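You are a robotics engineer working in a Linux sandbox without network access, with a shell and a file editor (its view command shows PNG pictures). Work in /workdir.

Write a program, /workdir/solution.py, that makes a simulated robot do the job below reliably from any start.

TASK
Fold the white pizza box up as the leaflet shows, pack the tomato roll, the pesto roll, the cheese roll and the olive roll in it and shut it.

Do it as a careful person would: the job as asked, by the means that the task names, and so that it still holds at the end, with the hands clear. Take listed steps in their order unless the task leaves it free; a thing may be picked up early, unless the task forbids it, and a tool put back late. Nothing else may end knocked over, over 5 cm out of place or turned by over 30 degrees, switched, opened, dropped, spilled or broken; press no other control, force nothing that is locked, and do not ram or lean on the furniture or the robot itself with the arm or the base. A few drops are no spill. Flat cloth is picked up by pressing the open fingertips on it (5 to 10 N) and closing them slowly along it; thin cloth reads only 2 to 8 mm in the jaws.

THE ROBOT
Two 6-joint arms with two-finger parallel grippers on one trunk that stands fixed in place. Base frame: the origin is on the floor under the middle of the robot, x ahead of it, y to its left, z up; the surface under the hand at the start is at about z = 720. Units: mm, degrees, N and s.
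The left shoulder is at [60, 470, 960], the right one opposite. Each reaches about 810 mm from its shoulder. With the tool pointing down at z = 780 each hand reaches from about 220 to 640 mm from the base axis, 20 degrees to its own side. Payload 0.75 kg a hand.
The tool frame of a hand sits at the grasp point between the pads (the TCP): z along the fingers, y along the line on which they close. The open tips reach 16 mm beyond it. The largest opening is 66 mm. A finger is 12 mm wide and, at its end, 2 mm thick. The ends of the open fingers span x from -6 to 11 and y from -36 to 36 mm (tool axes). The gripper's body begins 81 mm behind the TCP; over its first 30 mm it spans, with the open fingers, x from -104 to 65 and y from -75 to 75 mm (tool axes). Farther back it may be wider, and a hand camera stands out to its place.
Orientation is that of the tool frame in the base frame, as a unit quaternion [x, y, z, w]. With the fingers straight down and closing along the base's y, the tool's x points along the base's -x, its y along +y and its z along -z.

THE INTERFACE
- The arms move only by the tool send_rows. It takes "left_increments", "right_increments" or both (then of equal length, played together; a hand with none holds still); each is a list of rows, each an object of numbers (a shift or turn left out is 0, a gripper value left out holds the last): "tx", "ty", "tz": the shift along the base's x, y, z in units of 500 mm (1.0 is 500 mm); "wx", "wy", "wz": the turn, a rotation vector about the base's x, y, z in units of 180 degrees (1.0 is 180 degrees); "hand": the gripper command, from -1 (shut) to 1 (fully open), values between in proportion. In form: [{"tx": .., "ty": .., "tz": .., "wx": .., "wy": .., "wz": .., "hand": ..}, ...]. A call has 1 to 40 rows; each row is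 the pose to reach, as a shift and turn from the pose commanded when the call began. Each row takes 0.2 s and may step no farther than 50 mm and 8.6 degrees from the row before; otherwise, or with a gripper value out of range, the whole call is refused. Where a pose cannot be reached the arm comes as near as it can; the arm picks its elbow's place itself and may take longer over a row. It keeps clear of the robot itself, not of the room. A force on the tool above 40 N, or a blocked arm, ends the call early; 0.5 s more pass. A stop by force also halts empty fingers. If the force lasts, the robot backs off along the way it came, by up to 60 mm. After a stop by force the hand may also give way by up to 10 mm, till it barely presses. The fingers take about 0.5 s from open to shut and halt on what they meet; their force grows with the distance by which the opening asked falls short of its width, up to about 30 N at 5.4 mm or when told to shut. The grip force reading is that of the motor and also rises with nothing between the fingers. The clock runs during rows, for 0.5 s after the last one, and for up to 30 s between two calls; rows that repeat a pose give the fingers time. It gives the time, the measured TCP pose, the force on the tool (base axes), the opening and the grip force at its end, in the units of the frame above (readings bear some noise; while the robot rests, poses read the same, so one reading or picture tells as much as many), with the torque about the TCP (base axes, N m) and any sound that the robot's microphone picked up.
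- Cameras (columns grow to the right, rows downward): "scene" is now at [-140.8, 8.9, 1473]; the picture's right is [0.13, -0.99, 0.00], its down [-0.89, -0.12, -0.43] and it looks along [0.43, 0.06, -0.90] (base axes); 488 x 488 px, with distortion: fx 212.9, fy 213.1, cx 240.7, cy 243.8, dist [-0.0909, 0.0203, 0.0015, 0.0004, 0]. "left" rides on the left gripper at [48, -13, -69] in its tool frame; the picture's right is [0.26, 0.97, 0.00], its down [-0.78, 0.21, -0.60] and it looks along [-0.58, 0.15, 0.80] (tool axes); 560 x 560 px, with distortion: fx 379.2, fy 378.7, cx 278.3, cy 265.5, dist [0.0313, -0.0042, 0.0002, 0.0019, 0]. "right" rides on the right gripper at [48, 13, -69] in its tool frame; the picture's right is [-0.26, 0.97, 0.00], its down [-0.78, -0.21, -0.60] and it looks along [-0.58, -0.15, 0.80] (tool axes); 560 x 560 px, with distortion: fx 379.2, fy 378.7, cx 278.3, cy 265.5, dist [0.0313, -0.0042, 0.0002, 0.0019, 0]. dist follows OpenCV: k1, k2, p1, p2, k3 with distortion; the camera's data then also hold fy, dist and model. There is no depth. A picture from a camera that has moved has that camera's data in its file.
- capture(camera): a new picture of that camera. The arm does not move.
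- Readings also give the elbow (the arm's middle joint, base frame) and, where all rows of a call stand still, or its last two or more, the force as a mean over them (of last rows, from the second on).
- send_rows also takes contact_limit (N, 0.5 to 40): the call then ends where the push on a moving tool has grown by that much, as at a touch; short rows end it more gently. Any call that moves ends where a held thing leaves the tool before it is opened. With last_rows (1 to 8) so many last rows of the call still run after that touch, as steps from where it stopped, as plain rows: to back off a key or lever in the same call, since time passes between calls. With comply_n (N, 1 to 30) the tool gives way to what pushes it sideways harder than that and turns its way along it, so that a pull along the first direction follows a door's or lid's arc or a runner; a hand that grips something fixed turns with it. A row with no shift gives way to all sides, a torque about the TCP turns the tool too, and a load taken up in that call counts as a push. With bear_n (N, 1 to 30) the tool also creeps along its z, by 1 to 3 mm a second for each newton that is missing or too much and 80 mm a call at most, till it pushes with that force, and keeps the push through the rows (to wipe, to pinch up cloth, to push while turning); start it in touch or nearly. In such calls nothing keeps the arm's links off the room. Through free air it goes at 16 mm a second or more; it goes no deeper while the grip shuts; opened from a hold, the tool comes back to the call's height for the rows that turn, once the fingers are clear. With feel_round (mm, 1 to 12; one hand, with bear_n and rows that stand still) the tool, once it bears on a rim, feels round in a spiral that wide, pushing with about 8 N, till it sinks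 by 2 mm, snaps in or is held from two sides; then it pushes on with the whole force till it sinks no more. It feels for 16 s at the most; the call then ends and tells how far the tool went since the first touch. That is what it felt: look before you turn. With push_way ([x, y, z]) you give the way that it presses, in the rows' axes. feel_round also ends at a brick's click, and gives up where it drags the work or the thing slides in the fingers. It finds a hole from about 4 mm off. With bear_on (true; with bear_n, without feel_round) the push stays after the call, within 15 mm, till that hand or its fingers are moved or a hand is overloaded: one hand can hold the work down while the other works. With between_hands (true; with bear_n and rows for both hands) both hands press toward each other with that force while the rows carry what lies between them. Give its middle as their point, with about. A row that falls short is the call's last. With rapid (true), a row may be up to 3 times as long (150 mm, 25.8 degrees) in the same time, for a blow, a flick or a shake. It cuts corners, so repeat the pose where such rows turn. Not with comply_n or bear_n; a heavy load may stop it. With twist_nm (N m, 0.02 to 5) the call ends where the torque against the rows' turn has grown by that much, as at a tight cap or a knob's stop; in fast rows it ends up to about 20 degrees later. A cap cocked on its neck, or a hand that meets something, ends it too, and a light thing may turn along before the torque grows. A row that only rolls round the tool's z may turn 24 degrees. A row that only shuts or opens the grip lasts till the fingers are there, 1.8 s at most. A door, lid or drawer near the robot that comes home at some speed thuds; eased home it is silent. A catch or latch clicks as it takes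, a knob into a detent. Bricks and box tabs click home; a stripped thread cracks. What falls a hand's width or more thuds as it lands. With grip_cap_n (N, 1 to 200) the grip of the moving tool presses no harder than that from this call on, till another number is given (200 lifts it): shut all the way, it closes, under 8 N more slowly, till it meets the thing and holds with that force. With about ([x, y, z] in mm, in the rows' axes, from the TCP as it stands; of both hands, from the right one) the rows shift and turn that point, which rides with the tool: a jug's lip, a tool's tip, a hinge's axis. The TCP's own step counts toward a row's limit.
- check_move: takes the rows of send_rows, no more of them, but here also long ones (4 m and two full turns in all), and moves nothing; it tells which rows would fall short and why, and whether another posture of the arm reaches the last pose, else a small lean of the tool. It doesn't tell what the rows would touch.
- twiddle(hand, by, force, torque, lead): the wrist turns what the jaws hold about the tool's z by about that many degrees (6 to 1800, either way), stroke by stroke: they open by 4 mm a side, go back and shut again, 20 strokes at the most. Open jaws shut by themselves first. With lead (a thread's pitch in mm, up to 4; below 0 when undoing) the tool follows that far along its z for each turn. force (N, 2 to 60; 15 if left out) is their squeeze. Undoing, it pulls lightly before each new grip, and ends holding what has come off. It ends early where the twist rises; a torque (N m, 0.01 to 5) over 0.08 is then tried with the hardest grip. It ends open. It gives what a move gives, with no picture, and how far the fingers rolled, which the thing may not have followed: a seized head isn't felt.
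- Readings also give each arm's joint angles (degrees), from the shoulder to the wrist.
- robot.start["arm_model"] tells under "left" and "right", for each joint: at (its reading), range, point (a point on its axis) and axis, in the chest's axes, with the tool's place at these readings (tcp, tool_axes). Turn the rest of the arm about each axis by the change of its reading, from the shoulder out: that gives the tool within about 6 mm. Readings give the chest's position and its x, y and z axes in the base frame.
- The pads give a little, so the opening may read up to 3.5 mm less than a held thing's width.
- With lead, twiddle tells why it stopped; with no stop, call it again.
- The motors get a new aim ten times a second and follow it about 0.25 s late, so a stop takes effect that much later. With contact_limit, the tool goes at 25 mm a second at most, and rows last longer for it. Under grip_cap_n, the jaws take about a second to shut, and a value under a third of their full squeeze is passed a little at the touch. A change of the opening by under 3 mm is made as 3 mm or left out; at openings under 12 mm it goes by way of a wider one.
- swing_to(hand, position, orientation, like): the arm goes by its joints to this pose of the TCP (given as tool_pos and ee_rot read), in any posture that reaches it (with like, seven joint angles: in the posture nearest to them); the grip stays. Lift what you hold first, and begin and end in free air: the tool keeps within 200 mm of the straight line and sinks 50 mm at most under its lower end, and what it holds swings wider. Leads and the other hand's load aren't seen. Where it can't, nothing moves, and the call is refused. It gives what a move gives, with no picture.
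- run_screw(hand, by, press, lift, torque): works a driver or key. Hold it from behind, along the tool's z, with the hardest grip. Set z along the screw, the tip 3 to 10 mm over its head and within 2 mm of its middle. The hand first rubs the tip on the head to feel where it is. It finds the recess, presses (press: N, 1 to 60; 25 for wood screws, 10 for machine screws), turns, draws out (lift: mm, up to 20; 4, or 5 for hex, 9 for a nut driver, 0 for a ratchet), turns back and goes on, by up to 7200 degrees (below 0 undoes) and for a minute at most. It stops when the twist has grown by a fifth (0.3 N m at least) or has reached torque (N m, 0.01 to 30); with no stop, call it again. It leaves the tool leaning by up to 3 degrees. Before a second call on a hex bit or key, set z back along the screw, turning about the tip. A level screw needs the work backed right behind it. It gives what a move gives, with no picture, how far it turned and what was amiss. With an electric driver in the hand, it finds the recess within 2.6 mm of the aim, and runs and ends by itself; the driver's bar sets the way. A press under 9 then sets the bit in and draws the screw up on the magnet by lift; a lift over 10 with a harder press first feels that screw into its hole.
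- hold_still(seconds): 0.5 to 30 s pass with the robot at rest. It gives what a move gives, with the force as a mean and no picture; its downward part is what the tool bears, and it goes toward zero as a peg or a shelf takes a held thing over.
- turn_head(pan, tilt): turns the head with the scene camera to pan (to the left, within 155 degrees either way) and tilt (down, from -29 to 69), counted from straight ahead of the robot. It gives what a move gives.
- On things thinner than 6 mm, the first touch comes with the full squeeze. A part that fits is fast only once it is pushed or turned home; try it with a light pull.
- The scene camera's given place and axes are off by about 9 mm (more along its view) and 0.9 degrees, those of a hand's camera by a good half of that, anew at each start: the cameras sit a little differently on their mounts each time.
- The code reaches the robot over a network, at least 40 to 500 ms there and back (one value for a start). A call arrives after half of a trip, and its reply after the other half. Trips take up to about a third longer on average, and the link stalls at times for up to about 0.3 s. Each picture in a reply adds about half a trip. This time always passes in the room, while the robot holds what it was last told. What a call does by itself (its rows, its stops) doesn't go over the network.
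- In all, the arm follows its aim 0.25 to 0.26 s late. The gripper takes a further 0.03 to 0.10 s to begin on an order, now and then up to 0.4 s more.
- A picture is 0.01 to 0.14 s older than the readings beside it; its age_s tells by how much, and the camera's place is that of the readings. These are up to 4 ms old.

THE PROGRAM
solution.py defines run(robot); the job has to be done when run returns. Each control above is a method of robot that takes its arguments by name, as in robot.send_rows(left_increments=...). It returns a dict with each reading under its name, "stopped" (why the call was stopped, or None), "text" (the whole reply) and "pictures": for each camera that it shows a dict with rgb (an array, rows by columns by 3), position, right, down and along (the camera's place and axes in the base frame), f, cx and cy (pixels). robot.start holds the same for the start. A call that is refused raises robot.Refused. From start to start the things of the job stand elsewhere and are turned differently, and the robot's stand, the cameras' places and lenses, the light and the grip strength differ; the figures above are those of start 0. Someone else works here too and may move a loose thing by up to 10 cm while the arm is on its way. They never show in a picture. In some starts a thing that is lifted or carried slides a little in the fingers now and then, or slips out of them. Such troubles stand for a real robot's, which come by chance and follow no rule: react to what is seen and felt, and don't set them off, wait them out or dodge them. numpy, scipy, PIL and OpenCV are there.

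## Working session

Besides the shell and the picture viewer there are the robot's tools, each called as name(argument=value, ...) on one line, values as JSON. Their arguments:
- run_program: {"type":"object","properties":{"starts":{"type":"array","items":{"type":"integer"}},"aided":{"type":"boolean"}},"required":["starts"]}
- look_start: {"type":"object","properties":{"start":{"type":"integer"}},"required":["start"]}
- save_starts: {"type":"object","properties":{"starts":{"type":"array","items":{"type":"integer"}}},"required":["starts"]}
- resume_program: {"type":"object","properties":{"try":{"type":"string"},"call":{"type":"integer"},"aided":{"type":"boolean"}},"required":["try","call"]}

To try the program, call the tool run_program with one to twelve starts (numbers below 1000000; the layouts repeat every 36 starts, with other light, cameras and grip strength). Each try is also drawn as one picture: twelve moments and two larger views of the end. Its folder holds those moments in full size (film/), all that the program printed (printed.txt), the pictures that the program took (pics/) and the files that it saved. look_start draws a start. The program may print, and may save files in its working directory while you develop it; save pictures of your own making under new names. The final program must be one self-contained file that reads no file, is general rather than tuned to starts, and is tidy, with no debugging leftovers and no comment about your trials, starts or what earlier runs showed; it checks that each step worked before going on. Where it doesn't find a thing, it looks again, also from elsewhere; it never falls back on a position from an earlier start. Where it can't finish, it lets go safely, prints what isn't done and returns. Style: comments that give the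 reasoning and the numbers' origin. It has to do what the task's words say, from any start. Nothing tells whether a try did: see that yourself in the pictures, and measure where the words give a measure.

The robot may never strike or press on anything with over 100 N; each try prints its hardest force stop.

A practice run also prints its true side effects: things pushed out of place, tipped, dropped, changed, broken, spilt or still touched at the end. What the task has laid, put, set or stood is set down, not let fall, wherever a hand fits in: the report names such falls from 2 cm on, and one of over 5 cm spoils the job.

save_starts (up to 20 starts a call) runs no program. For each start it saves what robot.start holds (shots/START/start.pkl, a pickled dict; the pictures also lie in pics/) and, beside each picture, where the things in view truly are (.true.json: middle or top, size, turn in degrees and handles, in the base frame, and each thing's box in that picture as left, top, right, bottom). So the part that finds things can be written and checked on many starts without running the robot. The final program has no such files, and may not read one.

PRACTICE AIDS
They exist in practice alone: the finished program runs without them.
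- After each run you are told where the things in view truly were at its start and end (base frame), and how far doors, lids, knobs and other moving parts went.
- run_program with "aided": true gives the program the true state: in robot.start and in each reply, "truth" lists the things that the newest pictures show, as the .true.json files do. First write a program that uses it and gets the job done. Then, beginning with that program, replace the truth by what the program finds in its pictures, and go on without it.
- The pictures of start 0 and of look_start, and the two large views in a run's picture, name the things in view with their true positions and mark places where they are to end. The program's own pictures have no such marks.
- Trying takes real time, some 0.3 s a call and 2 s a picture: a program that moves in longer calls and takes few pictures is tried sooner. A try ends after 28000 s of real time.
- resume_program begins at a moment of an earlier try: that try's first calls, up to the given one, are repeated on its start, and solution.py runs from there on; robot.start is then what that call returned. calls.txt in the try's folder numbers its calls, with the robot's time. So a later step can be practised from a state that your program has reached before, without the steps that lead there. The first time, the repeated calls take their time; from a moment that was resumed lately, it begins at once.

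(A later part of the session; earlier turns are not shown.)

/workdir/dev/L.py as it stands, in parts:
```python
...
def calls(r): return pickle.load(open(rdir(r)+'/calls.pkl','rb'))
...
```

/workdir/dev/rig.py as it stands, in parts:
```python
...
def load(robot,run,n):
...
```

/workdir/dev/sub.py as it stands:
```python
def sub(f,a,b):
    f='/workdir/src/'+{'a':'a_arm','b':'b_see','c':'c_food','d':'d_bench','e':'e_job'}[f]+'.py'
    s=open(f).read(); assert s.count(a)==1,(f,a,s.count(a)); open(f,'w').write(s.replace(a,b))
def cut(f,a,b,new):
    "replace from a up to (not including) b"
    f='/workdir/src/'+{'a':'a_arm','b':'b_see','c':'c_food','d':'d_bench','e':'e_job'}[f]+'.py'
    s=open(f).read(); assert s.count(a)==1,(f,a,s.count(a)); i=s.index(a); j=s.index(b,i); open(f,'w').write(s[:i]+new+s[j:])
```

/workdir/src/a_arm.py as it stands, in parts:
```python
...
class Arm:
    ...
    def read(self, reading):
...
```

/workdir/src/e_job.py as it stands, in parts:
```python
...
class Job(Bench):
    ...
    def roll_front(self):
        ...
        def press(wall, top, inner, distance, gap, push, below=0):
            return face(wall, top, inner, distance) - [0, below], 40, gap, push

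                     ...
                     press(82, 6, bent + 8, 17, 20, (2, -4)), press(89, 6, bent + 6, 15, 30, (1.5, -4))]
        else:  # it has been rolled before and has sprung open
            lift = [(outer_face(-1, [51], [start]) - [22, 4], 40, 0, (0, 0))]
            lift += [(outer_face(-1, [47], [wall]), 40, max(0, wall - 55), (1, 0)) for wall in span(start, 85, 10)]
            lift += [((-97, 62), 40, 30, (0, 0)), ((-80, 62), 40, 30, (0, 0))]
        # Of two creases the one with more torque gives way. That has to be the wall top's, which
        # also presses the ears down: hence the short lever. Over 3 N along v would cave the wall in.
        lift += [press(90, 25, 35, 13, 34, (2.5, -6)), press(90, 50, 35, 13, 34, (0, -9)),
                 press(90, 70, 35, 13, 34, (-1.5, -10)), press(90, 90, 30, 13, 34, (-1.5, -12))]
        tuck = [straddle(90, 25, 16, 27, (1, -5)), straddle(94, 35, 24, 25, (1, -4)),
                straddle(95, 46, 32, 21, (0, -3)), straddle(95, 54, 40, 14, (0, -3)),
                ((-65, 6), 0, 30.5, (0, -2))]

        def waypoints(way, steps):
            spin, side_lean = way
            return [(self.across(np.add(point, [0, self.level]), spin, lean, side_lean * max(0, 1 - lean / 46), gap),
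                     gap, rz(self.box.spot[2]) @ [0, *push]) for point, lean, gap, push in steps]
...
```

```bash
cd /workdir; cat src/a_arm.py
```

```text
"""Fold the pizza box as its leaflet shows, pack the four rolls and shut the lid.

The flat blank is the yardstick: its outline calibrates both arms and their cameras. From then
on a hinged model of the box is fitted to the hand cameras' pictures before and after each fold.
The left hand does most of the folding while the right one holds the card, which slides at less
than a newton. Units are mm, degrees, N and s. A pose is (position, 3x3 axes) in the base frame.
"""
import re
from contextlib import suppress
from functools import cache
from itertools import islice, product

import cv2
import numpy as np
from scipy.ndimage import map_coordinates
from scipy.optimize import least_squares
from scipy.spatial.transform import Rotation


class GiveUp(Exception):
    """A step cannot be done."""


class Astray(Exception):
    """A thing is not where it was last seen, so the move has to be planned anew."""


# ---------------------------------------------------------------------------------- geometry

TABLE = 720.0
UP = np.array([0, 0, 1.0])
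DOWN = np.diag([-1.0, 1.0, -1.0])  # the tool's axes with the fingers down, closing along y
NO_PUSH = np.zeros(3)


def ray(angle):
    return np.array([np.cos(np.radians(angle)), np.sin(np.radians(angle))])


def rx(angle):
    c, s = ray(angle)
    return np.array([[1, 0, 0], [0, c, -s], [0, s, c]])


def ry(angle):
    c, s = ray(angle)
    return np.array([[c, 0, s], [0, 1, 0], [-s, 0, c]])


def rz(angle):
    c, s = ray(angle)
    return np.array([[c, -s, 0], [s, c, 0], [0, 0, 1]])


def turn(vector):
    return Rotation.from_rotvec(np.asarray(vector, float), degrees=True).as_matrix()


def rotvec(axes):
    return Rotation.from_matrix(axes).as_rotvec(degrees=True)


def bearing(vector):
    return np.degrees(np.arctan2(vector[1], vector[0]))


def place(spot, points):
    """Points of a thing that lies on the table at spot = (x, y, yaw), in the base frame."""
    return np.asarray(points, float) @ rz(spot[2]).T + [spot[0], spot[1], TABLE]


def moved(pose, shift):
    return pose[0] + shift, pose[1]


def line(start, end, mm, degrees):
    """Poses on the straight way after start, at most so far apart."""
    shift, spin = end[0] - start[0], rotvec(end[1] @ start[1].T)
    n = int(max(np.linalg.norm(shift) / mm, np.linalg.norm(spin) / degrees) + 0.999) or 1
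    return [(start[0] + shift * i / n, turn(spin * i / n) @ start[1]) for i in range(1, n + 1)]


def span(first, last, step):
    """Evenly spaced values after first, up to last."""
    return np.linspace(first, last, int(abs(last - first) / step) + 2)[1:]


# -------------------------------------------------------------------------------- kinematics

# From robot.start["arm_model"]: link lengths, and the upper arm's built-in kink. The right
# arm's turning joints count the other way round than the left one's.
SHOULDER = {'left': np.array([60, 470, 960.0]), 'right': np.array([60, -470, 960.0])}
SENSE = {'left': -1, 'right': 1}
UPPER_ARM, KINK, FOREARM, HAND = 305.94, 11.31, 300.0, 200.0
TIP = np.array([4.3, 0, 16.0])  # between the fingers' ends, in the tool's axes
WIDE = 66.0  # the largest opening

# Balls (x, y, z, radius in the tool's axes) round the gripper's body, camera and fingers.
BALLS = np.array([(0, 55, -96, 25), (0, -55, -96, 25), (0, 20, -96, 30), (0, -20, -96, 30),
                  (-80, 0, -100, 28), (-45, 0, -115, 28), (45, 0, -80, 25), (4, 30, 0, 10),
                  (4, -30, 0, 10), (4, 38, -35, 20), (4, -38, -35, 20), (4, 42, -65, 25),
                  (4, -42, -65, 25), (0, 0, -140, 40), (0, 0, -200, 38)], float)
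# Corners of the open fingers, which thicken toward the hand, and of the body behind them.
OPEN_HAND = np.array([[4.3 + x * (6 + 0.07 * d), y * (33 + 0.26 * d * outer), 16 - d]
                      for d, x, y, outer in product(range(0, 80, 8), (1, -1), (1, -1), (0, 1))]
                     + [[x, y, -81] for x, y in product((-30, 30), range(-75, 76, 25))] + [[-104, 0, -81], [65, 0, -60]])
PLATFORM_X, PLATFORM_Z = 185, 833  # the front upper edge of the plate that the arms stand on


def links(side, q):
    """The tool's pose, and each joint's axis and a point on it."""
    sense, shoulder = SENSE[side], SHOULDER[side]
    waist = rz(sense * q[0])
    elbow = shoulder + waist @ ry(q[1] + KINK) @ [0, 0, UPPER_ARM]
    forearm = waist @ ry(q[1] + q[2])
    wrist = elbow + forearm[:, 2] * FOREARM
    rolled = forearm @ rz(sense * q[3])
    tool = rolled @ ry(q[4]) @ rz(sense * q[5])
    axes = np.array([sense * UP, waist[:, 1], waist[:, 1], sense * forearm[:, 2], rolled[:, 1],
                     sense * tool[:, 2]])
    points = np.array([shoulder, shoulder, elbow, wrist, wrist, wrist])
    return wrist + tool[:, 2] * HAND, tool, axes, points


def forward(side, q):
    return links(side, q)[:2]


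def inverse(side, pose, near=None):
    """Joint angles for a pose, with the wrist nearest to near; None if it is too far away."""
    sense, wrist = SENSE[side], pose[0] - pose[1][:, 2] * HAND - SHOULDER[side]
    cosine = (wrist @ wrist - UPPER_ARM ** 2 - FOREARM ** 2) / (2 * UPPER_ARM * FOREARM)
    if abs(cosine) > 1:
        return None
    waist, bend = bearing(wrist), np.degrees(np.arccos(cosine))
    tilt = bearing([wrist[2], np.hypot(*wrist[:2])]) - bearing([UPPER_ARM, 0] + FOREARM * ray(bend))
    m = (rz(waist) @ ry(tilt + bend)).T @ pose[1]
    pitch = np.degrees(np.arccos(np.clip(m[2, 2], -1, 1)))
    ways = np.array([[sense * waist, tilt - KINK, bend + KINK, sense * bearing(k * m[:2, 2]),
                      k * pitch, sense * bearing([-k * m[2, 0], k * m[2, 1]])] for k in (1, -1)])
    if near is None:
        return ways[0]
    ways[:, 3::2] = near[3::2] + (ways[:, 3::2] - near[3::2] + 180) % 360 - 180
    return ways[abs(ways - near).sum(1).argmin()]


def jacobian(side, q):
    """Metres and radians of the tool for a radian of each joint."""
    position, _, axes, points = links(side, q)
    return np.vstack([np.cross(axes, position - points).T / 1000, axes.T])


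def gravity(side, q):
    """The links' weight as a torque at each joint, in N m."""
    _, tool, axes, points = links(side, q)
    shoulder, elbow, wrist = points[1:4]
    # Kilograms, centre, and how many joints carry it; the masses are fitted to the arm's sag.
    masses = [(0.95, shoulder + 0.68 * (elbow - shoulder), 2),
              (0.4, elbow + 0.35 * (wrist - elbow), 3), (0.35, elbow + 0.8 * (wrist - elbow), 4),
              (0.1, wrist + tool @ [0, 0, 45], 5), (0.65, wrist + tool @ [-8, 0, 115], 6)]
    torque = np.zeros(6)
    for mass, centre, n in masses:
        arm = (centre - points[:n]) / 1000
        torque[:n] += 9.81 * mass * (arm[:, 0] * axes[:n, 1] - arm[:, 1] * axes[:n, 0])
    return torque


def balls(side, q):
    """Centres and radii of the balls round the hand and the forearm."""
    position, tool, _, points = links(side, q)
    forearm = points[3] + np.outer([0.2, 0.4, 0.6, 0.8, 1], points[2] - points[3])
    return np.vstack([position + BALLS[:, :3] @ tool.T, forearm]), np.r_[BALLS[:, 3], [35] * 5]


def at(point, axes, opening=0.0):
    """The pose that puts the fingers' ends on a point.

    With an opening it is the end of the finger on the tool's +y side; below 0, the other one.
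    """
    return np.asarray(point, float) - axes @ (TIP + [0, opening / 2, 0]), axes


def leaning(point, heading, lean):
    """The pose in which both fingers, 12 mm wide, stand on a level face and point outward by lean."""
    return at(point + 6 * ray(lean)[1] * UP, rz(heading) @ ry(-lean) @ DOWN)


# -------------------------------------------------------------------------------------- arms

# How each joint falls short of its command, fitted to commands and readings: degrees per N m
# of the links' weight, degrees lost to friction (fixed, and per N m), and degrees per N m that
# the command has to lie beyond a contact to press on it.
SAG = np.array([0, 0.187, 0.131, 0.93, 0.69, 0])
FRICTION = np.array([0.2, 0.56, 0.42, 0.12, 0.2, 0.15])
LOAD_FRICTION = np.array([0, 0.08, 0.026, 0, 0, 0])
GIVE = np.array([0.3, 0.22, 0.25, 1.5, 1.5, 1.5])


class Arm:
    """One soft arm: where it truly is, and what to command so that it gets somewhere."""

    def __init__(self, side, reading):
        self.side, self.other = side, None
        self.errors = np.zeros(12)  # joint offsets; shift and turn of the camera on its mount
        self.friction = np.ones(6)  # this arm's friction, as a share of the usual
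        self.doubt = np.eye(12) * 0.25 ** 2  # covariance of the commanded pose and the friction
        self.opening, self.push = WIDE, NO_PUSH
        self.read(reading)
        self.halt()
        centre, axes = camera_of(reading['pictures'][side])
        position, tool = forward(side, self.q)
        self.mount = tool.T @ (centre - position), tool.T @ axes  # of its camera

    def read(self, reading):
        side = self.side
        q = np.delete(reading[side + '_joint angles'], 2)
        # The position is read more finely than the angles, so it polishes the first three.
        j = np.radians(1000) * jacobian(side, q)[:3, :3]
        miss = reading[side + '_tool_pos'] - forward(side, q)[0]
        q[:3] += np.linalg.solve(j.T @ j + np.eye(3), j.T @ miss)
        self.q, self.gap = q, reading[side + '_opening']

    def joints(self):
        return self.q + self.errors[:6]

    def pose(self):
        return forward(self.side, self.joints())

    def heading(self, point):
        return bearing(point - SHOULDER[self.side])

    def tip(self, sense=0):
        """The end of the finger on the tool's +y (1) or -y (-1) side, or the point between."""
        position, axes = self.pose()
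        return position + axes @ (TIP + [0, sense * self.gap / 2, 0])

    def at_work(self):
        return self.tip()[2] < TABLE + 65  # the box's walls are 53 mm high

    def above(self, pose, height):
        """A higher pose, from which shoulder and elbow both turn downward to reach this one.

        Friction then holds both back the same way, and the fingers land where they should.
        """
        q = inverse(self.side, pose)
        if q is None:
            return pose
        _, _, axes, points = links(self.side, q)
        way = np.cross(axes[1], 2 * points[3] - points[1] - points[2])
        return moved(pose, way * height / way[2])

    def halt(self):
        """After a stop the robot counts its rows from where the arm is."""
        self.commanded = forward(self.side, self.q - SAG * gravity(self.side, self.q))
        self.aim, self.goal, self.lead = self.q.copy(), self.pose(), np.zeros(6)
        self.doubt[:6] = self.doubt[:, :6] = 0
        self.doubt[:6, :6] = np.diag([6, 6, 6, 0.8, 0.8, 0.8]) ** 2

    def command(self, pose, push):
        """The pose to ask for, so that the tool comes to this one and presses with push."""
        q = inverse(self.side, pose, self.aim + self.errors[:6])
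        if q is None:
            raise GiveUp(f'the {self.side} hand cannot reach {pose[0].round()}')
        q = q - self.errors[:6]
        load = gravity(self.side, q)
        # Friction holds each joint back against the way that it last went.
        self.lead = np.clip(self.lead + (q - self.aim) / 0.06, -1, 1)
        self.aim = q
        if push[2] < -5:
            self.lead[1] = 1
        rub = self.lead * self.friction * (FRICTION + LOAD_FRICTION * abs(load))
        press = GIVE * (jacobian(self.side, q)[:3].T @ push)
        return forward(self.side, q - SAG * load + rub + press)

    def learn(self, before):
        """A Kalman step on the commanded pose and the friction, after a move through free air."""
        load, asked = gravity(self.side, self.q), inverse(self.side, self.commanded, self.q)
        sliding = (abs(self.lead) > 0.99) & ((self.q - before) * self.lead > 0.7)
        if asked is None or abs(self.q[4]) < 12 or not sliding.any():
            return
        j = jacobian(self.side, self.q)
        j = np.vstack([np.radians(1000) * j[:3], self.commanded[1].T @ j[3:]])
        rub = self.lead * (FRICTION + LOAD_FRICTION * abs(load))
        h = np.c_[np.linalg.inv(j), -np.diag(rub)][sliding]
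        miss = (self.q - asked - SAG * load + rub * self.friction)[sliding]
        noise = np.array([0.2, 0.2, 0.2, 0.5, 0.35, 0.5])[sliding]
        spread = h @ self.doubt @ h.T + np.diag(noise ** 2)
        if miss @ np.linalg.solve(spread, miss) > 40:  # so far off that it has met something
            return
        gain = self.doubt @ h.T @ np.linalg.inv(spread)
        step = gain @ miss
        self.doubt += np.diag(np.repeat([0.15, 0.02, 0.005, 0.005], 3) ** 2) - gain @ h @ self.doubt
        self.commanded = self.commanded[0] + step[:3], self.commanded[1] @ turn(step[3:6])
        self.friction = self.friction + step[6:]

    def apart(self, q):
        """The distance that the arm would keep from the other one."""
        mine, radii = balls(self.side, q)
        theirs, their_radii = balls(self.other.side, self.other.joints())
        return (np.linalg.norm(mine[:, None] - theirs, axis=2) - radii[:, None] - their_radii).min()

    def room(self, q):
        """The same, or that from the platform if it is less."""
        centres, radii = balls(self.side, q)
        plate = np.hypot(*np.maximum(centres[:, ::2] - [PLATFORM_X, PLATFORM_Z], 0).T) - radii - 16
        return min(self.apart(q), plate.min())

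    def strain(self, poses, margin=0):
        """How awkward a run of poses is; infinite if out of reach, or within margin of the other arm."""
        q, worst = None, 0
        for pose in poses:
            q = inverse(self.side, pose, q)
            # A few degrees inside the joints' ranges, and short of a stretched elbow.
            if q is None or q[1] > 66 or q[2] < 32 or q[4] > 121 or q[4] < -100:
                return np.inf
            room, rolls = self.room(q), abs(q[3::2])
            if room < 0 or rolls.max() > 168 or room < margin and self.apart(q) < margin:
                return np.inf
            worst = max(worst, 2 * max(0, 25 - room) + max(0, 50 - q[2]) + max(0, 30 - abs(q[4]))
                        + np.maximum(rolls - 90, 0).sum() / 5)
        return worst

    def choose(self, options, poses_of, cost=lambda option: 0):
        """The way of doing a move that is least awkward and costs least."""
        options = list(options)
        marks = [self.strain(poses_of(option)) + cost(option) for option in options]
        if min(marks) == np.inf:
            raise GiveUp(f'the {self.side} hand cannot reach {poses_of(options[0])[0][0].round()}')
        return options[int(np.argmin(marks))]


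class Rig:
    """Both arms. A waypoint is (pose, opening, push)."""

    def __init__(self, robot):
        self.robot, self.clicks = robot, 0
        self.left, self.right = self.arms = Arm('left', robot.start), Arm('right', robot.start)
        self.left.other, self.right.other = self.right, self.left

    def take_in(self, reply):
        for arm in self.arms:
            arm.read(reply)
        self.clicks += sum(heard.count('click') for heard in re.findall('heard:.*', reply['text']))

    def send(self, paths, **options):
        """Play {arm: waypoints}; gives the reply and, if cut short, the waypoint it was at."""
        orders = {arm: [(arm.command(pose, push), opening) for pose, opening, push in path]
                  for arm, path in paths.items()}
        last = {arm: arm.commanded for arm in paths}
        rows, waypoint_of_row = {arm: [] for arm in paths}, []
        for i in range(len(next(iter(paths.values())))):
            # A row may step 50 mm and 8.6 degrees.
            n = max(len(line(last[arm], orders[arm][i][0], 48, 8.3)) for arm in paths)
            waypoint_of_row += [i] * n
            for arm in paths:
                (position, axes), opening = orders[arm][i]
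                shift, spin = position - last[arm][0], rotvec(axes @ last[arm][1].T)
                rows[arm] += [(last[arm][0] + shift * k / n, turn(spin * k / n) @ last[arm][1], opening)
                              for k in range(1, n + 1)]
                last[arm] = position, axes
        done = 0
        while done < len(waypoint_of_row):
            steps = {arm: np.array([[*(position - arm.commanded[0]) / 500,
                                     *rotvec(axes @ arm.commanded[1].T) / 180, 2 * opening / WIDE - 1]
                                    for position, axes, opening in rows[arm][done:done + 40]])
                     for arm in paths}
            # A call ends before its turn comes near half a circle, where the rotation vector jumps.
            n = min(np.r_[np.linalg.norm(s[:, 3:6], axis=1) > 0.94, True].argmax() for s in steps.values())
            keys = ('tx', 'ty', 'tz', 'wx', 'wy', 'wz', 'hand')
            reply = self.robot.send_rows(**options, **{
                arm.side + '_increments': [dict(zip(keys, row)) for row in steps[arm][:n].tolist()]
                for arm in paths})
            for arm in paths:
                arm.commanded = rows[arm][done + n - 1][:2]
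            self.take_in(reply)
            if reply['stopped'] or 'approached as far' in reply['text']:
                for arm in self.arms if reply['stopped'] else paths:
                    arm.halt()
                row = re.search(r'row (\d+)', reply['stopped'] or '')
                return reply, waypoint_of_row[done + min(n, int(row[1]) if row else n) - 1]
            done += n
        return reply, None

    def play(self, paths, free=False, carrying=False, **options):
        """Follow {arm: waypoints}; free says that the way leads through free air."""
        n = max(map(len, paths.values()))
        paths = {arm: path + path[-1:] * (n - len(path)) for arm, path in paths.items()}
        before = {arm: arm.q.copy() for arm in paths}
        # A stop also takes the push off the other hand, which then has to press again.
        holding = {arm: (arm.goal, arm.opening, arm.push) for arm in self.arms
                   if arm not in paths and arm.push.any()}
        for _ in range(12):
            for arm, path in paths.items():
                arm.goal, arm.opening, arm.push = path[-1]
            reply, reached = self.send(paths, **options)
            if reached is None:
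                break
            free = False
            if carrying or 'held thing left' not in (reply['stopped'] or ''):
                for arm in paths:
                    arm.push = NO_PUSH
                if holding:
                    self.play({arm: [waypoint] * 2 for arm, waypoint in holding.items()})
                break
            # Card that gives way between the fingers counts as lost too; the fold goes on.
            paths = {arm: path[reached:] for arm, path in paths.items()}
            n = len(next(iter(paths.values())))
            paths.update({arm: [waypoint] * n for arm, waypoint in holding.items()})
        if free:
            for arm in paths:
                arm.learn(before[arm])
        return reply

    def go(self, arm, *poses, opening=None, push=NO_PUSH, mm=15, degrees=7, rest=0, **options):
        """Straight lines through the poses, in rows of so many mm, then rest rows at the end."""
        opening, path = arm.opening if opening is None else opening, []
        for start, end in zip((arm.goal,) + poses, poses):
            path += [(pose, opening, np.array(push, float)) for pose in line(start, end, mm, degrees)]
        return self.play({arm: path + path[-1:] * rest}, **options)

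    def trace(self, arm, waypoints, mm=6, degrees=5):
        """Straight lines through the waypoints, with the opening changing evenly on the way."""
        path, start, gap = [], arm.goal, arm.opening
        for end, opening, push in waypoints:
            poses = line(start, end, mm, degrees)
            gaps = np.linspace(gap, opening, len(poses) + 1)[1:]
            path += [(pose, g, push) for pose, g in zip(poses, gaps)]
            start, gap = end, opening
        return self.play({arm: path})

    def grip(self, arm, opening, cap=200, rest=2, **options):
        return self.go(arm, arm.goal, opening=opening, rest=rest, grip_cap_n=cap, **options)

    def wait(self, seconds):
        self.take_in(self.robot.hold_still(seconds=seconds))

    def route(self, arm, pose, obstacles):
        """Joint angles along the lowest way to a pose that keeps clear of the obstacles' points."""
        def clearance(q):
            centres, radii = balls(arm.side, q)
            apart = np.linalg.norm(centres[:, None] - obstacles, axis=2).min(1)
            return min((np.minimum(apart, centres[:, 2] - TABLE) - radii).min(), arm.room(q))

        first, final = arm.aim + arm.errors[:6], inverse(arm.side, pose)
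        if final is None:
            raise GiveUp(f'the {arm.side} hand cannot reach {pose[0].round()}')
        wanted, best = min(20, clearance(first), clearance(final)) - 3, (-np.inf, None)
        for up_first, up_last in ((0, 0), (0, 80), (80, 0), (80, 80), (0, 160), (160, 0), (160, 160)):
            stops = [first, inverse(arm.side, moved(arm.goal, up_first * UP), first),
                     inverse(arm.side, moved(pose, up_last * UP), final), final]
            if any(q is None for q in stops):
                continue
            way = np.vstack([np.linspace(a, b, int(abs(b - a).max() / 1.5) + 2)[1:]
                             for a, b in zip(stops, stops[1:])])
            best = max(best, (min(map(clearance, way[::2])), way), key=lambda b: b[0])
            if best[0] >= wanted:
                break
        if best[1] is None:
            raise GiveUp(f'the {arm.side} arm is stretched too far')
        return best[1]

    def travel(self, arm, pose, obstacles, opening):
        path, last = [], arm.goal
        for q in self.route(arm, pose, obstacles):
            if len(line(last, forward(arm.side, q), 28, 6)) > 1:
                last = forward(arm.side, q)
                path.append((last, opening, NO_PUSH))
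        return self.play({arm: path + [(pose, opening, NO_PUSH)] * 2}, free=True, grip_cap_n=200)
```

```bash
cd /workdir; cat dev/rig.py; cat dev/tw; sed -n 1,130p src/b_see.py
```

```text
# ===== dev harness
import pickle,os,sys,glob,time,traceback
np.set_printoptions(precision=1,suppress=True,linewidth=200)
DRY=os.getcwd()=='/tmp/dry'
TRUE={'near side':'left side','far side':'right side','near front ear':'left front ear','far front ear':'right front ear','near back ear':'left back ear','far back ear':'right back ear','near wing':'left lid wing','far wing':'right lid wing'}
SHORT={n:''.join(w[0] for w in n.split()).upper() for n in PANELS if n!='floor'}; SHORT.update({'far wing':'FWG','near wing':'NWG'})
class Spy:
    def __init__(s,robot,n=0):
        s.r=robot; s.start=robot.start; s.Refused=robot.Refused; s.n=n; s.T={}; s.now={}; s.note(robot.start); s.views=[]; s.clock=0; s.calls=[]
    def note(s,r):
        s.last=r; s.clock=r.get('clock',getattr(s,'clock',0))
        if 'truth' in r:
            t=r['truth']; t=t['things'] if isinstance(t,dict) else t
            s.now={x['name'].replace('white pizza box','').strip():x for x in t}; s.T.update(s.now)
    def __getattr__(s,k):
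        f=getattr(s.r,k)
        def g(**kw):
            r=f(**kw); s.n+=1; s.note(r)
            s.calls.append((s.n,k,sys._getframe(1).f_code.co_name,[x.name for x in traceback.extract_stack()][-7:-1],{a:b for a,b in r.items() if a not in('pictures','truth')},{a:(t.get('now'),t.get('centre'),t.get('yaw')) for a,t in s.now.items()}))
            snd=[l for l in r['text'].split('\n') if 'heard' in l or 'approached as far' in l]
            if snd or r['stopped']: print('  !',s.n,[x.name for x in traceback.extract_stack() if x.name not in('send','play','go','g','<module>')][-2:],(r['stopped'] or '')[:60],[l[:60] for l in snd])
            return r
        return g
    def angles(s): return {n:s.now[TRUE.get(n,n)]['now'] for n in SHORT if TRUE.get(n,n) in s.now and 'now' in s.now[TRUE.get(n,n)]}
    def state(s):
        b=s.now.get('')
        return (f"{b['centre'][:2]} y{b['yaw']:.0f} " if b else '')+' '.join(f'{SHORT[n]}{a:.0f}' for n,a in s.angles().items() if abs(a)>.5)
def watch(cls,name,after):
    f=getattr(cls,name)
    def g(self,*a,**k):
        r=f(self,*a,**k); after(self,r,*a); return r
    g.__name__=name; setattr(cls,name,g)
def _shot(job,view,arm):
    s=job.robot; s.views.append(dict(n=s.n,side=arm.side,q=arm.q.copy(),errors=arm.errors.copy(),spot=job.box.spot,angles=job.box.angles,board=job.board,truth=s.now,pic=dict(s.last['pictures'][arm.side],rgb=cv2.imencode('.jpg',np.ascontiguousarray(s.last['pictures'][arm.side]['rgb'][...,::-1]),[cv2.IMWRITE_JPEG_QUALITY,97,cv2.IMWRITE_JPEG_SAMPLING_FACTOR,cv2.IMWRITE_JPEG_SAMPLING_FACTOR_444])[1]),why=[x.name for x in traceback.extract_stack()][-6:-2]))
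def _look(job,r,arm,*creases):
    s=job.robot; A=s.angles(); b=s.now.get(''); d=job.box.spot-[*b['centre'][:2],b['yaw']] if b else job.box.spot
    print(f" {s.n}look{arm.side[0]} {d.round().astype(int)}",*[f"{SHORT[n]}{job.box.angles[n]:.0f}/{A.get(n,np.nan):.0f}" for n in creases],end=';')
    if not DRY: save(job)
def _op(name):
    def f(job,r,*a):
        s=job.robot; F=[np.linalg.norm(c[4][h+'_contact_force']) for c in s.calls[-14:] if name in c[3] and 'left_contact_force' in c[4] for h in ('left','right')]
        m=[c[5].get(TRUE.get(a[0],a[0]),[0])[0] or 0 for c in s.calls[-9:]] if a and isinstance(a[0],str) else []
        print(f' {name}'+(f'(F{max(F):.0f}'+(f' max{max(m):.0f}' if m else '')+')' if F else ''),end='')
    return f
watch(Bench,'shoot',_shot); watch(Bench,'look',_look)
watch(Bench,'calibrate',lambda job,r,arm:print(f' {job.robot.n}cal',arm.errors[:6],job.box.spot,end=';'))
watch(Bench,'find_table_edge',lambda job,r:print(' edge',job.edge,end=';'))
watch(Bench,'look_at_board',lambda job,r:print(f' {job.robot.n}board',job.board.round(),job.robot.now.get('serving board',{}).get('centre','')[:2],end=';'))
for _n in ('nip','sweep','bend','roll_front','seat_front','press_front','lift_lid','move_roll','close_lid'): watch(Job,_n,_op(_n))
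for _n in ('drag_box','carry_by_side','survey_box','survey_board','drag_board'): watch(Bench,_n,_op(_n))
def save(job):
    s=job.robot; job.robot=None
    state=dict(job.__dict__,arms=None,**{a.side:dict({k:v for k,v in a.__dict__.items() if k!='other'},lens={k:v for k,v in a.lens.__dict__.items() if k in('lens','open')}) for a in job.arms},box=(job.box.spot,job.box.angles))
    job.robot=s; pickle.dump(state,open(f'ck_{s.n}.pkl','wb'))
def load(robot,run,n):
    job=Job.__new__(Job); st=pickle.load(open(glob.glob(f'/workdir/runs/{run}*')[0]+f'/ck_{n}.pkl','rb')); job.__dict__=st
    for h in ('left','right'): a=Arm.__new__(Arm); a.__dict__=st[h]; setattr(job,h,a)
    for h in ('left','right'):
        a=st[h]; v=View.__new__(View)
        if hasattr(a,'lens'): v.__dict__=a.lens
        else:
            V=[d for d in pickle.load(open(glob.glob(f'/workdir/runs/064_start{run.split("start")[1]}')[0]+'/views.pkl','rb')) if d['side']==h][:7]; v=View(V[0]['pic'],a)
            for d in V: v.open|=View(d['pic'],a).open
            c,ax=camera_of(V[0]['pic']); p,t=forward(h,V[0]['q']); a.mount=t.T@(c-p),t.T@ax
        a.lens=v
    job.arms=job.left,job.right; job.left.other,job.right.other=job.right,job.left; job.box=Box(*st['box']); job.robot=Spy(robot,n); return job
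def drive(job,steps):
    s=job.robot
    try:
        for step in steps:
            job.stage=step.__name__; step(); job.done=step.__name__; save(job); print(f'\n== {step.__name__} ck{s.n} t{s.clock:.0f} {s.state() if VERBOSE else ""}')
        for arm in job.arms: job.withdraw(arm)
        print('END',s.state())
    except Exception as e:
        print('\nFAILED',s.n,repr(e),[f'{x.name}:{x.lineno}' for x in traceback.extract_tb(e.__traceback__)][1:],s.state())
    finally:
        if not DRY: pickle.dump(s.views,open('views.pkl','wb')); pickle.dump(s.calls,open('calls.pkl','wb'))
VERBOSE=True
def run(robot):
    job=load(robot,*RESUME) if RESUME else Job(Spy(robot))
    steps=list(job.steps()); names=[f.__name__ for f in steps]
    first=0 if not RESUME else names.index(job.stage)+(job.stage==job.done) if job.stage in names else 2
    drive(job,steps[first:names.index(LAST)+1 if LAST else None])
#!/bin/bash
python3 dev/tr6.py $1 $2 $3 'front wall' 'wall top' 'inner wall' 'left side' 'right side' 'left front ear' 'right front ear' | sed -E 's/^([0-9]+ [a-z_]+) \[[^]]*\] \[[^]]*\] g[0-9]+/\1/'


# ----------------------------------------------------------------------------------- the box

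CARD = 3.0  # its thickness; the creases turn about the middle of it


def mirrored(half):
    return half + [(-u, v) for u, v in half[::-1]]


def panel_table():
    """name: (parent, a point of its crease, the way out from the crease, convex outline).

    All in the flat blank's own axes, as measured in close pictures of it: from the middle of
    the floor, v towards the lid and u to the right of that, which is away from the robot.
    """
    def strip(parent, half_width, crease, end):
        outline = mirrored([(half_width, crease), (half_width, end)])
        return parent, (0, crease), 90 * np.sign(end), outline

    panels = {'floor': (None, (0, 0), 0, mirrored([(99, -94), (99, 94)])),
              'front wall': strip('floor', 100, -94, -145.1),
              'wall top': strip('front wall', 95.5, -145.1, -152),
              'inner wall': strip('wall top', 95.5, -152, -201.5),
              'back wall': strip('floor', 99, 94, 145),
              'lid': strip('back wall', 94.3, 145, 323),
              'lid flap': ('lid', (0, 323), 90, mirrored([(88, 323), (79, 364.5)]))}
    side = [(99, -91), (150.2, -91), (150.2, 91), (99, 91)]
    ear = [(102.2, 90.7), (148.2, 90.7), (148.2, 129), (140, 150), (102.2, 150)]
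    wing = [(94.3, 149.5), (105, 152.5), (120, 166.5), (137, 194), (137, 298), (94.3, 315)]
    for name, s in (('far', 1), ('near', -1)):
        panels[name + ' side'] = 'floor', (s * 99, 0), 90 - s * 90, np.array(side) * [s, 1]
        panels[name + ' wing'] = 'lid', (s * 94.3, 285), 90 - s * 90, np.array(wing) * [s, 1]
        for end, e in (('front', -1), ('back', 1)):
            outline = np.array(ear) * [s, e]
            panels[f'{name} {end} ear'] = name + ' side', (s * 127, e * 90.7), e * 90, outline
    return panels


class Panel:
    """One stiff piece of the card, with points along its rim and all over it."""

    def __init__(self, parent, crease, way_out, outline):
        self.parent, self.crease, self.way_out = parent, np.array([*crease, 0.0]), way_out
        corners = np.array(outline, float)
        ends = np.roll(corners, -1, 0)
        lengths = np.linalg.norm(ends - corners, axis=1)
        normals = (ends - corners)[:, ::-1] * [1, -1] / lengths[:, None]
        self.normals = normals * np.sign(((corners - corners.mean(0)) * normals).sum(1))[:, None]
        self.limits = (corners * self.normals).sum(1)
        rim = [[*(a + (b - a) * t), 0, *normal, 0]
               for a, b, normal, length in zip(corners, ends, self.normals, lengths) if length > 8
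               for t in np.linspace(3 / length, 1 - 3 / length, max(2, int(length / 5)))]
        self.rim, self.outward = np.hsplit(np.array(rim), 2)
        self.width = ((corners - crease) @ ray(way_out)).max()
        low, high = corners.min(0), corners.max(0)
        grid = np.mgrid[low[0]:high[0]:22, low[1]:high[1]:22, 0:1].reshape(3, -1).T
        self.inside = grid[self.holds(grid)]

    def holds(self, points, margin=0.0):
        return (points[:, :2] @ self.normals.T <= self.limits + margin).all(1)


PANELS = {name: Panel(*shape) for name, shape in panel_table().items()}
for piece in PANELS.values():
    piece.cut = ~np.any([other.holds(piece.rim + piece.outward, 0.1) for other in PANELS.values()], 0)


class Box:
    """The box's spot (x, y, yaw) and the angles of its creases, 0 when flat."""

    def __init__(self, spot, angles=()):
        self.spot = np.array(spot, float)
        self.angles = {**dict.fromkeys(PANELS, 0.0), **dict(angles)}

    def but(self, spot=None, angles=()):
        return Box(self.spot if spot is None else spot, {**self.angles, **dict(angles)})

    def frames(self):
        """name: (shift, axes) that take the flat blank's points to where that panel is now."""
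        frames = {None: (place(self.spot, [0, 0, CARD / 2]), rz(self.spot[2]))}
        for name, panel in PANELS.items():
            shift, axes = frames[panel.parent]
            if self.angles[name]:
                folded = axes @ rz(panel.way_out) @ ry(-self.angles[name]) @ rz(-panel.way_out)
                shift, axes = shift + (axes - folded) @ panel.crease, folded
            frames[name] = shift, axes
        return frames

    def crease(self, name):
        """A point of a crease, and axes there: x out along the unfolded flap, z out of its inside."""
        panel = PANELS[name]
        shift, axes = self.frames()[panel.parent]
        return shift + axes @ panel.crease, axes @ rz(panel.way_out)

    def cloud(self, every=3):
        """Points all over the card, with every so many of those along the rims."""
        frames = self.frames()
        return np.vstack([frames[name][0] + np.vstack([panel.rim[::every], panel.inside]) @ frames[name][1].T
                          for name, panel in PANELS.items()])

    def edges(self, eye):
        """The rim points that, seen from eye, have white card on one side only.

        Gives for each its panel's number and, on the flat blank, the point, the way to the dark
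        side and the way along the rim.
        """
        frames, found = self.frames(), []
        for k, (name, panel) in enumerate(PANELS.items()):
            shift, axes = frames[name]
            local_eye = axes.T @ (eye - shift)
            sight = local_eye - panel.rim
            sight /= np.linalg.norm(sight, axis=1)[:, None]
            face, along = np.sign(local_eye[2]) * UP, np.cross(panel.outward, UP)
            # Rims that no crease joins to another panel show their brown cut, if they face the eye.
            brown = panel.cut & ((sight * panel.outward).sum(1) > 0.4)
            # An upright outer face may get its light from the table alone, and then looks like wood.
            white = (local_eye[2] > 0 or axes[2, 2] < -0.5) & (brown | (abs(sight[:, 2]) > 0.08))
            same = np.ones((len(sight), 1))
            found += [np.c_[k * same, panel.rim + face * CARD / 2, panel.outward - np.outer(brown, face),
                            along, panel.outward, brown, 0 * same][white],
                      np.c_[k * same, panel.rim - face * CARD / 2, face * same,
                            along, -face * same, brown, same][brown]]
        found = np.vstack(found)
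        owner, (flat, dark, along, off) = found[:, 0].astype(int), np.hsplit(found[:, 1:13], 4)
        brown, rear = found[:, 13:].T > 0
        beside, hidden, backed = self.points(owner, flat + 2 * off), False, False
        for k, (name, panel) in enumerate(PANELS.items()):
            shift, axes = frames[name]
```

```bash
cd /workdir; cat dev/tr6.py; cat > /tmp/q1.py <<'E'
import pickle,glob,sys
names=['front wall','wall top','inner wall','left side','right side','left front ear','right front ear']
for d in sorted(glob.glob('/workdir/runs/08[2-4]_*')):
    try: C=pickle.load(open(d+'/calls.pkl','rb'))
    except Exception as e: continue
    out=[]
    for c in C:
        if 'lock_front' in c[3] and c[5].get('wall top'):
            a=[c[5].get(n,[None])[0] for n in names]
            s='/'.join('-' if x is None else f'{x:.0f}' for x in a[:5])
            if 'click' in c[4]['text'].split('heard')[-1][:60] and 'heard' in c[4]['text']: s+='*'
            if not out or out[-1]!=s: out.append(s)
    print(d[-11:],' '.join(out))
E
python3 /tmp/q1.py
```

```text
exec(open('/workdir/dev/L.py').read())
run,a,b=sys.argv[1],int(sys.argv[2]),int(sys.argv[3])
CK={int(f.split('_')[-1][:-4]):f for f in glob.glob(rdir(run)+'/ck_*.pkl')}
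def ck(n): return pickle.load(open(CK[max([k for k in CK if k<=n] or [min(CK)])],'rb'))
S={v:k for k,v in TRUE.items()}
for n,k,f,stack,r,T in calls(run):
    if a<=n<=b and k!='capture':
        o=[]; c=ck(n); spot=c['box'][0]
        for side in ('left','right'):
            arm=Arm.__new__(Arm); arm.side=side; arm.errors=c[side]['errors']; arm.read(r); o+=[((arm.tip()-place(spot,[0,0,0]))@rz(spot[2])).round(),(np.array(r[side+'_contact_force'])@rz(spot[2])).round(),f'g{arm.gap:.0f}']
        print(n,[x for x in stack if x not in('send','play','go')][-1],*o,T.get('',[0,'??',0])[1][:2],T.get('',[0,0,0])[2],*[''.join(w[0] for w in S.get(k,k).split()).upper()+f'{t[0]:.0f}' for k,t in T.items() if t[0] is not None and k in sys.argv[4:]],'CLICK'*r['text'].count('click'))
82_start127 
83_start111 0/0/12/83/86 92/39/29/82/85 92/54/29/82/85 89/66/29/86/85 90/97/52/90/90 90/97/59/90/90 89/97/62/90/90 89/86/78/90/90 89/73/99/89/90 90/71/109/88/90 90/74/106/88/90 90/76/105/89/90 90/76/104/89/90 90/77/104/89/90 90/77/103/89/90 90/81/98/89/90 90/90/89/89/90 89/90/89/89/90
083_start26 
083_start40 0/0/18/83/86 85/65/46/85/86 85/68/46/86/86 90/90/63/89/89 88/86/75/89/89 88/84/72/89/89 89/84/82/89/89 89/72/100/89/89 90/70/110/88/89 90/73/107/88/89 90/74/106/88/89 90/73/107/88/89 90/74/107/88/89 90/74/106/88/89 90/82/97/89/89
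083_start45 
084_start26 0/0/18/84/88 90/67/40/86/88 87/90/39/89/89 90/97/38/90/90 90/98/58/90/90 90/97/61/90/90 89/84/81/89/90 89/72/100/89/90 90/71/109/88/90 90/73/107/88/90 90/74/106/88/90 90/74/107/88/90 90/75/105/89/90 90/76/105/89/90 90/84/95/89/90 90/89/91/89/90 89/89/90/89/90
084_start38 -0/0/17/84/85 90/52/38/84/85 86/80/39/88/88 86/83/39/89/89 90/98/56/90/90 90/97/61/90/90 89/84/81/90/90 89/72/101/89/90 90/71/109/88/90 90/74/106/88/90 90/76/104/89/90 90/76/105/89/90 90/77/103/89/90 90/78/102/89/90 90/87/92/89/90 90/89/90/89/90 89/89/90/89/90
084_start45 -0/0/19/86/86 84/66/45/86/86 84/68/45/87/87 89/69/50/87/87 87/70/61/88/87 88/71/86/88/88 89/69/94/88/88 89/69/98/88/88 90/69/106/88/88 90/70/110/88/88 90/71/109/88/88 90/67/113/88/88 49/44/78/90/90 47/40/67/90/89 38/51/71/91/90 40/52/73/91/90 36/51/76/91/90 40/48/78/91/90 39/48/78/90/90 43/46/79/90/89 45/44/80/90/90 46/43/81/90/90 48/40/82/90/89 38/45/81/90/90 41/40/67/90/89 34/54/73/91/91 33/52/75/91/90 36/44/74/90/89 16/40/73/90/89 19/41/72/90/89 14/40/72/90/89 19/38/66/90/89 20/38/66/90/89 17/38/65/90/89 25/32/54/90/89 25/32/54/91/89 25/32/54/90/89 18/32/54/90/89 25/32/54/90/89 17/32/54/90/89 25/32/54/90/89 25/31/53/90/89
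084_start48 0/0/16/84/86 90/39/39/84/86 83/67/39/86/86 83/68/39/86/86 90/84/42/89/89 90/98/56/90/90 89/92/68/89/90 89/94/66/90/90 89/86/77/89/90 89/75/96/88/90 90/70/110/88/90 90/74/106/88/90 90/78/103/89/90 90/75/105/89/90 90/78/102/89/90 90/79/102/89/90 90/79/101/89/90 90/81/98/89/90 90/85/94/89/90 89/86/93/89/90
084_start55 -0/0/17/84/88 89/57/39/84/88 87/83/39/88/88 87/86/38/89/89 90/94/38/90/90 89/96/38/90/90 89/97/56/90/90 89/94/66/90/90 89/94/65/90/90 89/78/90/89/90 89/75/95/88/90 90/70/108/88/90 90/70/110/88/90 90/75/106/88/90 90/78/102/89/90 90/77/103/89/90 90/80/101/89/90 90/80/100/89/90* 90/80/100/89/90 90/82/97/89/90 90/89/90/89/90 89/89/90/89/90
084_start60 0/0/17/84/86 91/54/37/84/86 87/73/39/87/87 86/80/39/88/88 90/98/57/90/90 89/96/64/90/90 89/82/85/90/90 90/78/101/89/90 90/79/101/89/90 90/80/101/89/90* 90/80/100/89/90 90/89/90/89/90 90/90/89/89/90 89/90/89/89/90
084_start65 -0/0/18/84/86 91/44/40/83/85 90/54/42/84/85 86/75/42/87/87 90/98/55/90/90 89/95/65/90/90 89/95/66/90/90 89/87/77/89/90 89/74/96/89/90 90/71/109/88/90 90/75/105/89/90 90/80/101/89/90* 90/79/101/89/90 90/80/101/89/90 90/81/98/89/90 90/90/89/89/90 89/90/89/89/90
084_start70 0/0/18/84/86 88/75/43/87/87 87/89/43/89/89 89/97/47/90/90 89/97/59/90/90 89/97/61/90/90 89/85/80/90/90 89/72/101/90/90 90/72/108/89/90 90/74/107/89/90 90/74/106/89/90 90/75/105/89/90 90/89/90/89/90 89/90/89/89/90
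```

```bash
cd /workdir; cat > /tmp/q1.py <<'E'
import pickle,glob,sys
names=['front wall','wall top','inner wall','left side','right side','left front ear','right front ear']
for k in sys.argv[1:]:
    r,s=k.split(':'); d=f'/workdir/runs/{r}_start{s}'
    C=pickle.load(open(d+'/calls.pkl','rb'))
    out=[]
    for c in C:
        if 'roll_front' in c[3] and c[5].get('wall top'):
            a=[c[5].get(n,[None])[0] for n in names]
            s='/'.join('-' if x is None else f'{x:.0f}' for x in a)
            if not out or out[-1]!=s: out.append(s)
    print(d[-11:],' '.join(out))
E
python3 /tmp/q1.py 084:45 089:45 094:45 084:48 084:65 083:40; dev/tw 094:45 328 380 | cut -c1-150
```

```text
084_start45 -0/0/19/86/86/88/87 -0/0/19/86/86/-/87 84/66/45/86/86/89/89 84/68/45/87/87/89/89 89/69/50/87/87/90/91 87/70/61/88/87/90/89 88/71/86/88/88/90/89 89/69/94/88/88/90/90 89/69/98/88/88/90/90 90/69/106/88/88/90/90 90/70/110/88/88/90/90
089_start45 -0/0/19/86/86/88/87 -0/0/19/86/86/-/87 72/8/31/86/86/-/87 83/6/27/86/86/-/89 90/5/26/86/86/-/90 91/21/41/86/86/-/94 91/48/41/86/86/-/94 90/70/41/87/87/-/94 91/80/41/88/88/-/94 91/82/41/88/88/-/94 90/80/34/88/88/-/94 89/88/32/89/89/-/90 91/90/38/89/89/-/92 90/92/46/90/89/-/92 90/92/55/90/89/-/92 89/94/62/90/89/-/90 89/94/67/90/89/-/90 89/89/74/90/89/-/90 89/75/96/90/89/-/90 90/71/109/90/89/-/90
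094_start45 -0/0/19/86/86/-/87 78/6/27/86/86/-/88 86/6/27/86/86/-/89 91/12/35/86/86/-/94 91/33/40/86/85/-/98 89/69/40/86/86/-/93 91/72/40/87/87/-/95 91/73/40/87/87/-/94 91/73/37/87/87/-/95 91/73/42/87/87/-/94 90/73/57/88/87/-/93 89/72/74/88/87/-/90 88/71/83/88/87/-/89 88/70/89/88/88/-/89 88/70/90/88/88/-/89 89/70/99/88/88/-/90 90/70/104/88/88/-/90 90/69/111/88/88/-/90
084_start48 -0/0/16/84/86/88/88 -/0/16/84/86/88/88 0/0/16/84/86/-/88 90/39/39/84/86/92/91 83/67/39/86/86/89/89 83/68/39/86/86/89/89 90/84/42/89/89/93/92 90/98/56/90/90/92/92 89/92/68/89/90/90/90 89/94/66/90/90/90/90 89/86/77/89/90/90/90 89/75/96/88/90/90/90 90/70/110/88/90/90/90
084_start65 -0/0/18/84/86/88/88 91/44/40/83/85/95/97 90/54/42/84/85/96/93 86/75/42/87/87/89/89 90/98/55/90/90/92/92 89/95/65/90/90/90/90 89/95/66/90/90/90/90 89/87/77/89/90/90/90 89/74/96/89/90/90/90 90/71/109/88/90/90/90
083_start40 0/0/18/83/86/88/88 0/0/18/83/86/-/88 85/65/46/85/86/89/89 85/68/46/86/86/89/89 90/90/63/89/89/91/91 88/86/75/89/89/90/90 88/84/72/89/89/90/90 89/84/82/89/89/90/90 89/72/100/89/89/90/90 90/70/110/88/89/90/90
329 travel [ -48. -184.  148.] [-11. -12.  -2.] g66 [420.0, 75.0] 1.0 FS86 NS86 IW19 NFE88 FFE87 WT0 FW-0 
331 land [ -48. -184.  148.] [-11. -12.  -2.] g66 [420.0, 75.0] 1.0 FS86 NS86 IW19 FFE87 NFE88 WT0 FW-0 
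332 touch_down [ -48. -184.  148.] [-11. -12.  -2.] g66 [420.0, 75.0] 1.0 FS86 NS86 IW19 NFE88 FFE87 WT0 
333 touch_down [ -48. -184.  148.] [-11. -13.  -1.] g66 [420.0, 75.0] 1.0 FS86 NS86 IW19 NFE88 FFE87 WT0 
334 touch_down [ -48. -184.  148.] [-11. -12.  -1.] g66 [420.0, 75.0] 1.0 FS86 NS86 IW19 NFE88 FFE87 WT0 
335 travel [  12. -104.   69.] [-12. -10.   6.] g0 [420.0, 75.0] 1.0 FFE87 FW-0 WT0 IW19 NFE88 FS86 NS86 
337 land [   9. -108.   23.] [3. 1. 5.] g0 [420.0, 75.0] 1.0 FW-0 WT0 FFE87 IW19 FS86 NS86 
338 touch_down [   4. -112.    7.] [4. 2. 3.] g0 [420.0, 75.0] 1.0 FW-0 WT0 IW19 FFE87 FS86 NS86 
339 touch_down [   3. -114.    2.] [4. 1. 8.] g0 [420.0, 75.0] 1.0 FW-0 WT0 IW19 FFE87 FS86 NS86 
340 touch_down [   3. -115.    2.] [10.  9. -9.] g0 [420.0, 75.0] 1.0 FW-0 WT0 IW19 FFE87 FS86 NS86 
341 roll_front [   4. -142.   42.] [ 11.   9. -10.] g0 [420.0, 75.0] 0.0 IW19 WT0 FW-0 FFE87 FS86 NS86 
342 travel [   2. -215.   62.] [3. 1. 5.] g0 [420.0, 75.0] 0.0 IW19 WT0 FS86 NS86 FW-0 FFE87 
344 roll_front [   1. -217.    5.] [-10.  -5.   9.] g0 [420.0, 75.0] 0.0 IW19 WT0 FW-0 FS86 NS86 FFE87 
345 trace [  -1. -113.   62.] [-10. -11.   7.] g20 [420.0, 75.0] 1.0 IW27 WT6 FW78 FFE88 FS86 NS86 
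346 trace [  -1. -107.   60.] [-10. -13.   9.] g30 [420.0, 75.0] 1.0 WT6 IW27 FW86 FFE89 FS86 NS86 
347 trace [  -1. -100.   54.] [-12. -14.  12.] g35 [420.0, 75.0] 1.0 WT12 IW35 FW91 FFE94 FS86 NS86 
348 trace [ -1. -95.  49.] [ -8. -10.  16.] g36 [420.0, 75.0] 1.0 WT33 FW91 IW40 FFE98 FS85 NS86 
349 trace [ -1. -94.  39.] [-8. -6. 15.] g36 [420.0, 75.0] 1.0 WT69 FW89 IW40 FFE93 FS86 NS86 
350 trace [ -0. -92.  38.] [-4. -4. 18.] g36 [420.0, 75.0] 1.0 WT72 FW91 IW40 FFE95 FS87 NS87 
351 wait [ -0. -92.  37.] [-7. -5. 18.] g36 [420.0, 75.0] 1.0 WT73 FW91 IW40 FFE94 FS87 NS87 
352 trace [  0. -87.  38.] [-11. -12.  12.] g32 [420.0, 75.0] 1.0 WT73 FW91 IW37 FFE95 FS87 NS87 
353 trace [  2. -83.  37.] [-11. -13.  12.] g32 [420.0, 75.0] 1.0 WT73 IW42 FW91 FFE94 FS87 NS87 
354 trace [  2. -82.  31.] [-11. -13.   9.] g32 [420.0, 75.0] 1.0 WT73 IW57 FW90 FFE93 FS87 NS88 
355 trace [  1. -82.  19.] [-11. -15.   8.] g32 [420.0, 75.0] 1.0 IW74 FW89 WT72 FFE90 FS87 NS88 
356 trace [ -1. -82.   7.] [-13. -18.   5.] g32 [420.0, 75.0] 1.0 IW83 FW88 WT71 FFE89 FS87 NS88 
357 roll_front [ -2. -84.   5.] [ -9. -14.   0.] g26 [420.0, 74.0] 0.0 IW89 FW88 WT70 FFE89 FS88 NS88 
358 roll_front [ -1. -85.   4.] [-7. -6.  5.] g26 [420.0, 74.0] 0.0 IW90 FW88 WT70 FFE89 FS88 NS88 
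359 roll_front [ -1. -89.   3.] [16. 25. -8.] g21 [420.0, 74.0] 0.0 FW89 IW99 WT70 FFE90 FS88 NS88 
360 roll_front [ -1. -91.   2.] [ 15.  26. -10.] g15 [420.0, 74.0] 0.0 FW90 IW104 WT70 FFE90 FS88 NS88 
361 roll_front [ -2. -94.   3.] [17. 25. -4.] g8 [420.0, 73.0] 0.0 FW90 IW111 WT69 FFE90 NS88 FS88 
362 grip [ -3. -94.   3.] [-3. -0. -2.] g9 [419.0, 73.0] 0.0 FW90 IW111 WT69 FFE90 NS88 FS88 
363 grip [ -3. -94.   3.] [15. 23. -2.] g9 [419.0, 73.0] 0.0 FW90 IW111 WT69 FFE90 NS88 FS88 
364 grip [ -3. -94.   3.] [14. 21. -2.] g8 [419.0, 73.0] 0.0 FW90 IW111 WT69 FFE90 NS88 FS88 
365 seat_front [ -3. -95.   2.] [-14. -20.  10.] g8 [419.0, 72.0] 0.0 FW90 IW110 WT70 FFE90 NS88 FS88 
366 seat_front [ -3. -95.   2.] [-15. -22.  10.] g9 [419.0, 73.0] 0.0 FW90 IW110 WT70 FFE90 NS88 FS88 
367 seat_front [ -3. -95.   2.] [14. 23.  0.] g8 [419.0, 72.0] 0.0 FW90 IW111 WT69 FFE90 NS88 FS88 
368 grip [ -3. -95.   2.] [ 4.  7. -1.] g9 [419.0, 72.0] 0.0 FW90 IW111 WT69 FFE90 NS88 FS88 
369 seat_front [ -3. -94.   2.] [-13. -19.  10.] g9 [419.0, 72.0] 0.0 FW90 IW111 WT69 FFE90 NS88 FS88 
370 seat_front [ -2. -95.   2.] [-15. -21.  11.] g10 [419.0, 72.0] 0.0 FW90 IW111 WT69 FFE90 NS88 FS88 
371 seat_front [ -3. -95.   2.] [15. 22.  0.] g9 [419.0, 72.0] 0.0 FW90 IW111 WT69 FFE90 NS88 FS88 
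372 grip [ -2. -95.   2.] [11. 20. -6.] g18 [419.0, 72.0] 0.0 FW90 IW108 WT67 FFE90 NS88 FS88 
373 rise [ -5. -94.  68.] [-1. -3. -8.] g18 [419.0, 72.0] 0.0 IW66 WT42 FW52 FFE89 NS88 FS88 
374 rise [ -5. -94.  68.] [-2. -3. -8.] g18 [418.0, 73.0] 0.0 IW66 WT42 FW52 FFE89 NS88 FS88 
375 travel [ -5. -94.  68.] [-2. -3. -8.] g18 [418.0, 73.0] 0.0 IW66 WT42 FW52 FFE89 FS88 NS88 
376 travel [ -79. -544.  281.] [12.  2.  3.] g66 [418.0, 73.0] 0.0 
```

```bash
cd /workdir; python3 - <<'E'
exec(open('/workdir/dev/sub.py').read())
sub('e',"""press(90, 70, 35, 13, 34, (-1.5, -10)), press(90, 90, 30, 13, 34, (-1.5, -12))]""",
"""press(90, 70, 35, 13, 34, (-1.5, -11)), press(90, 85, 35, 13, 34, (-2.5, -16)),
                 press(90, 90, 40, 13, 34, (-3, -20))]""")
E
X=xr dev/mk lock_front 084_start45 328
```

```text
(no output)
```

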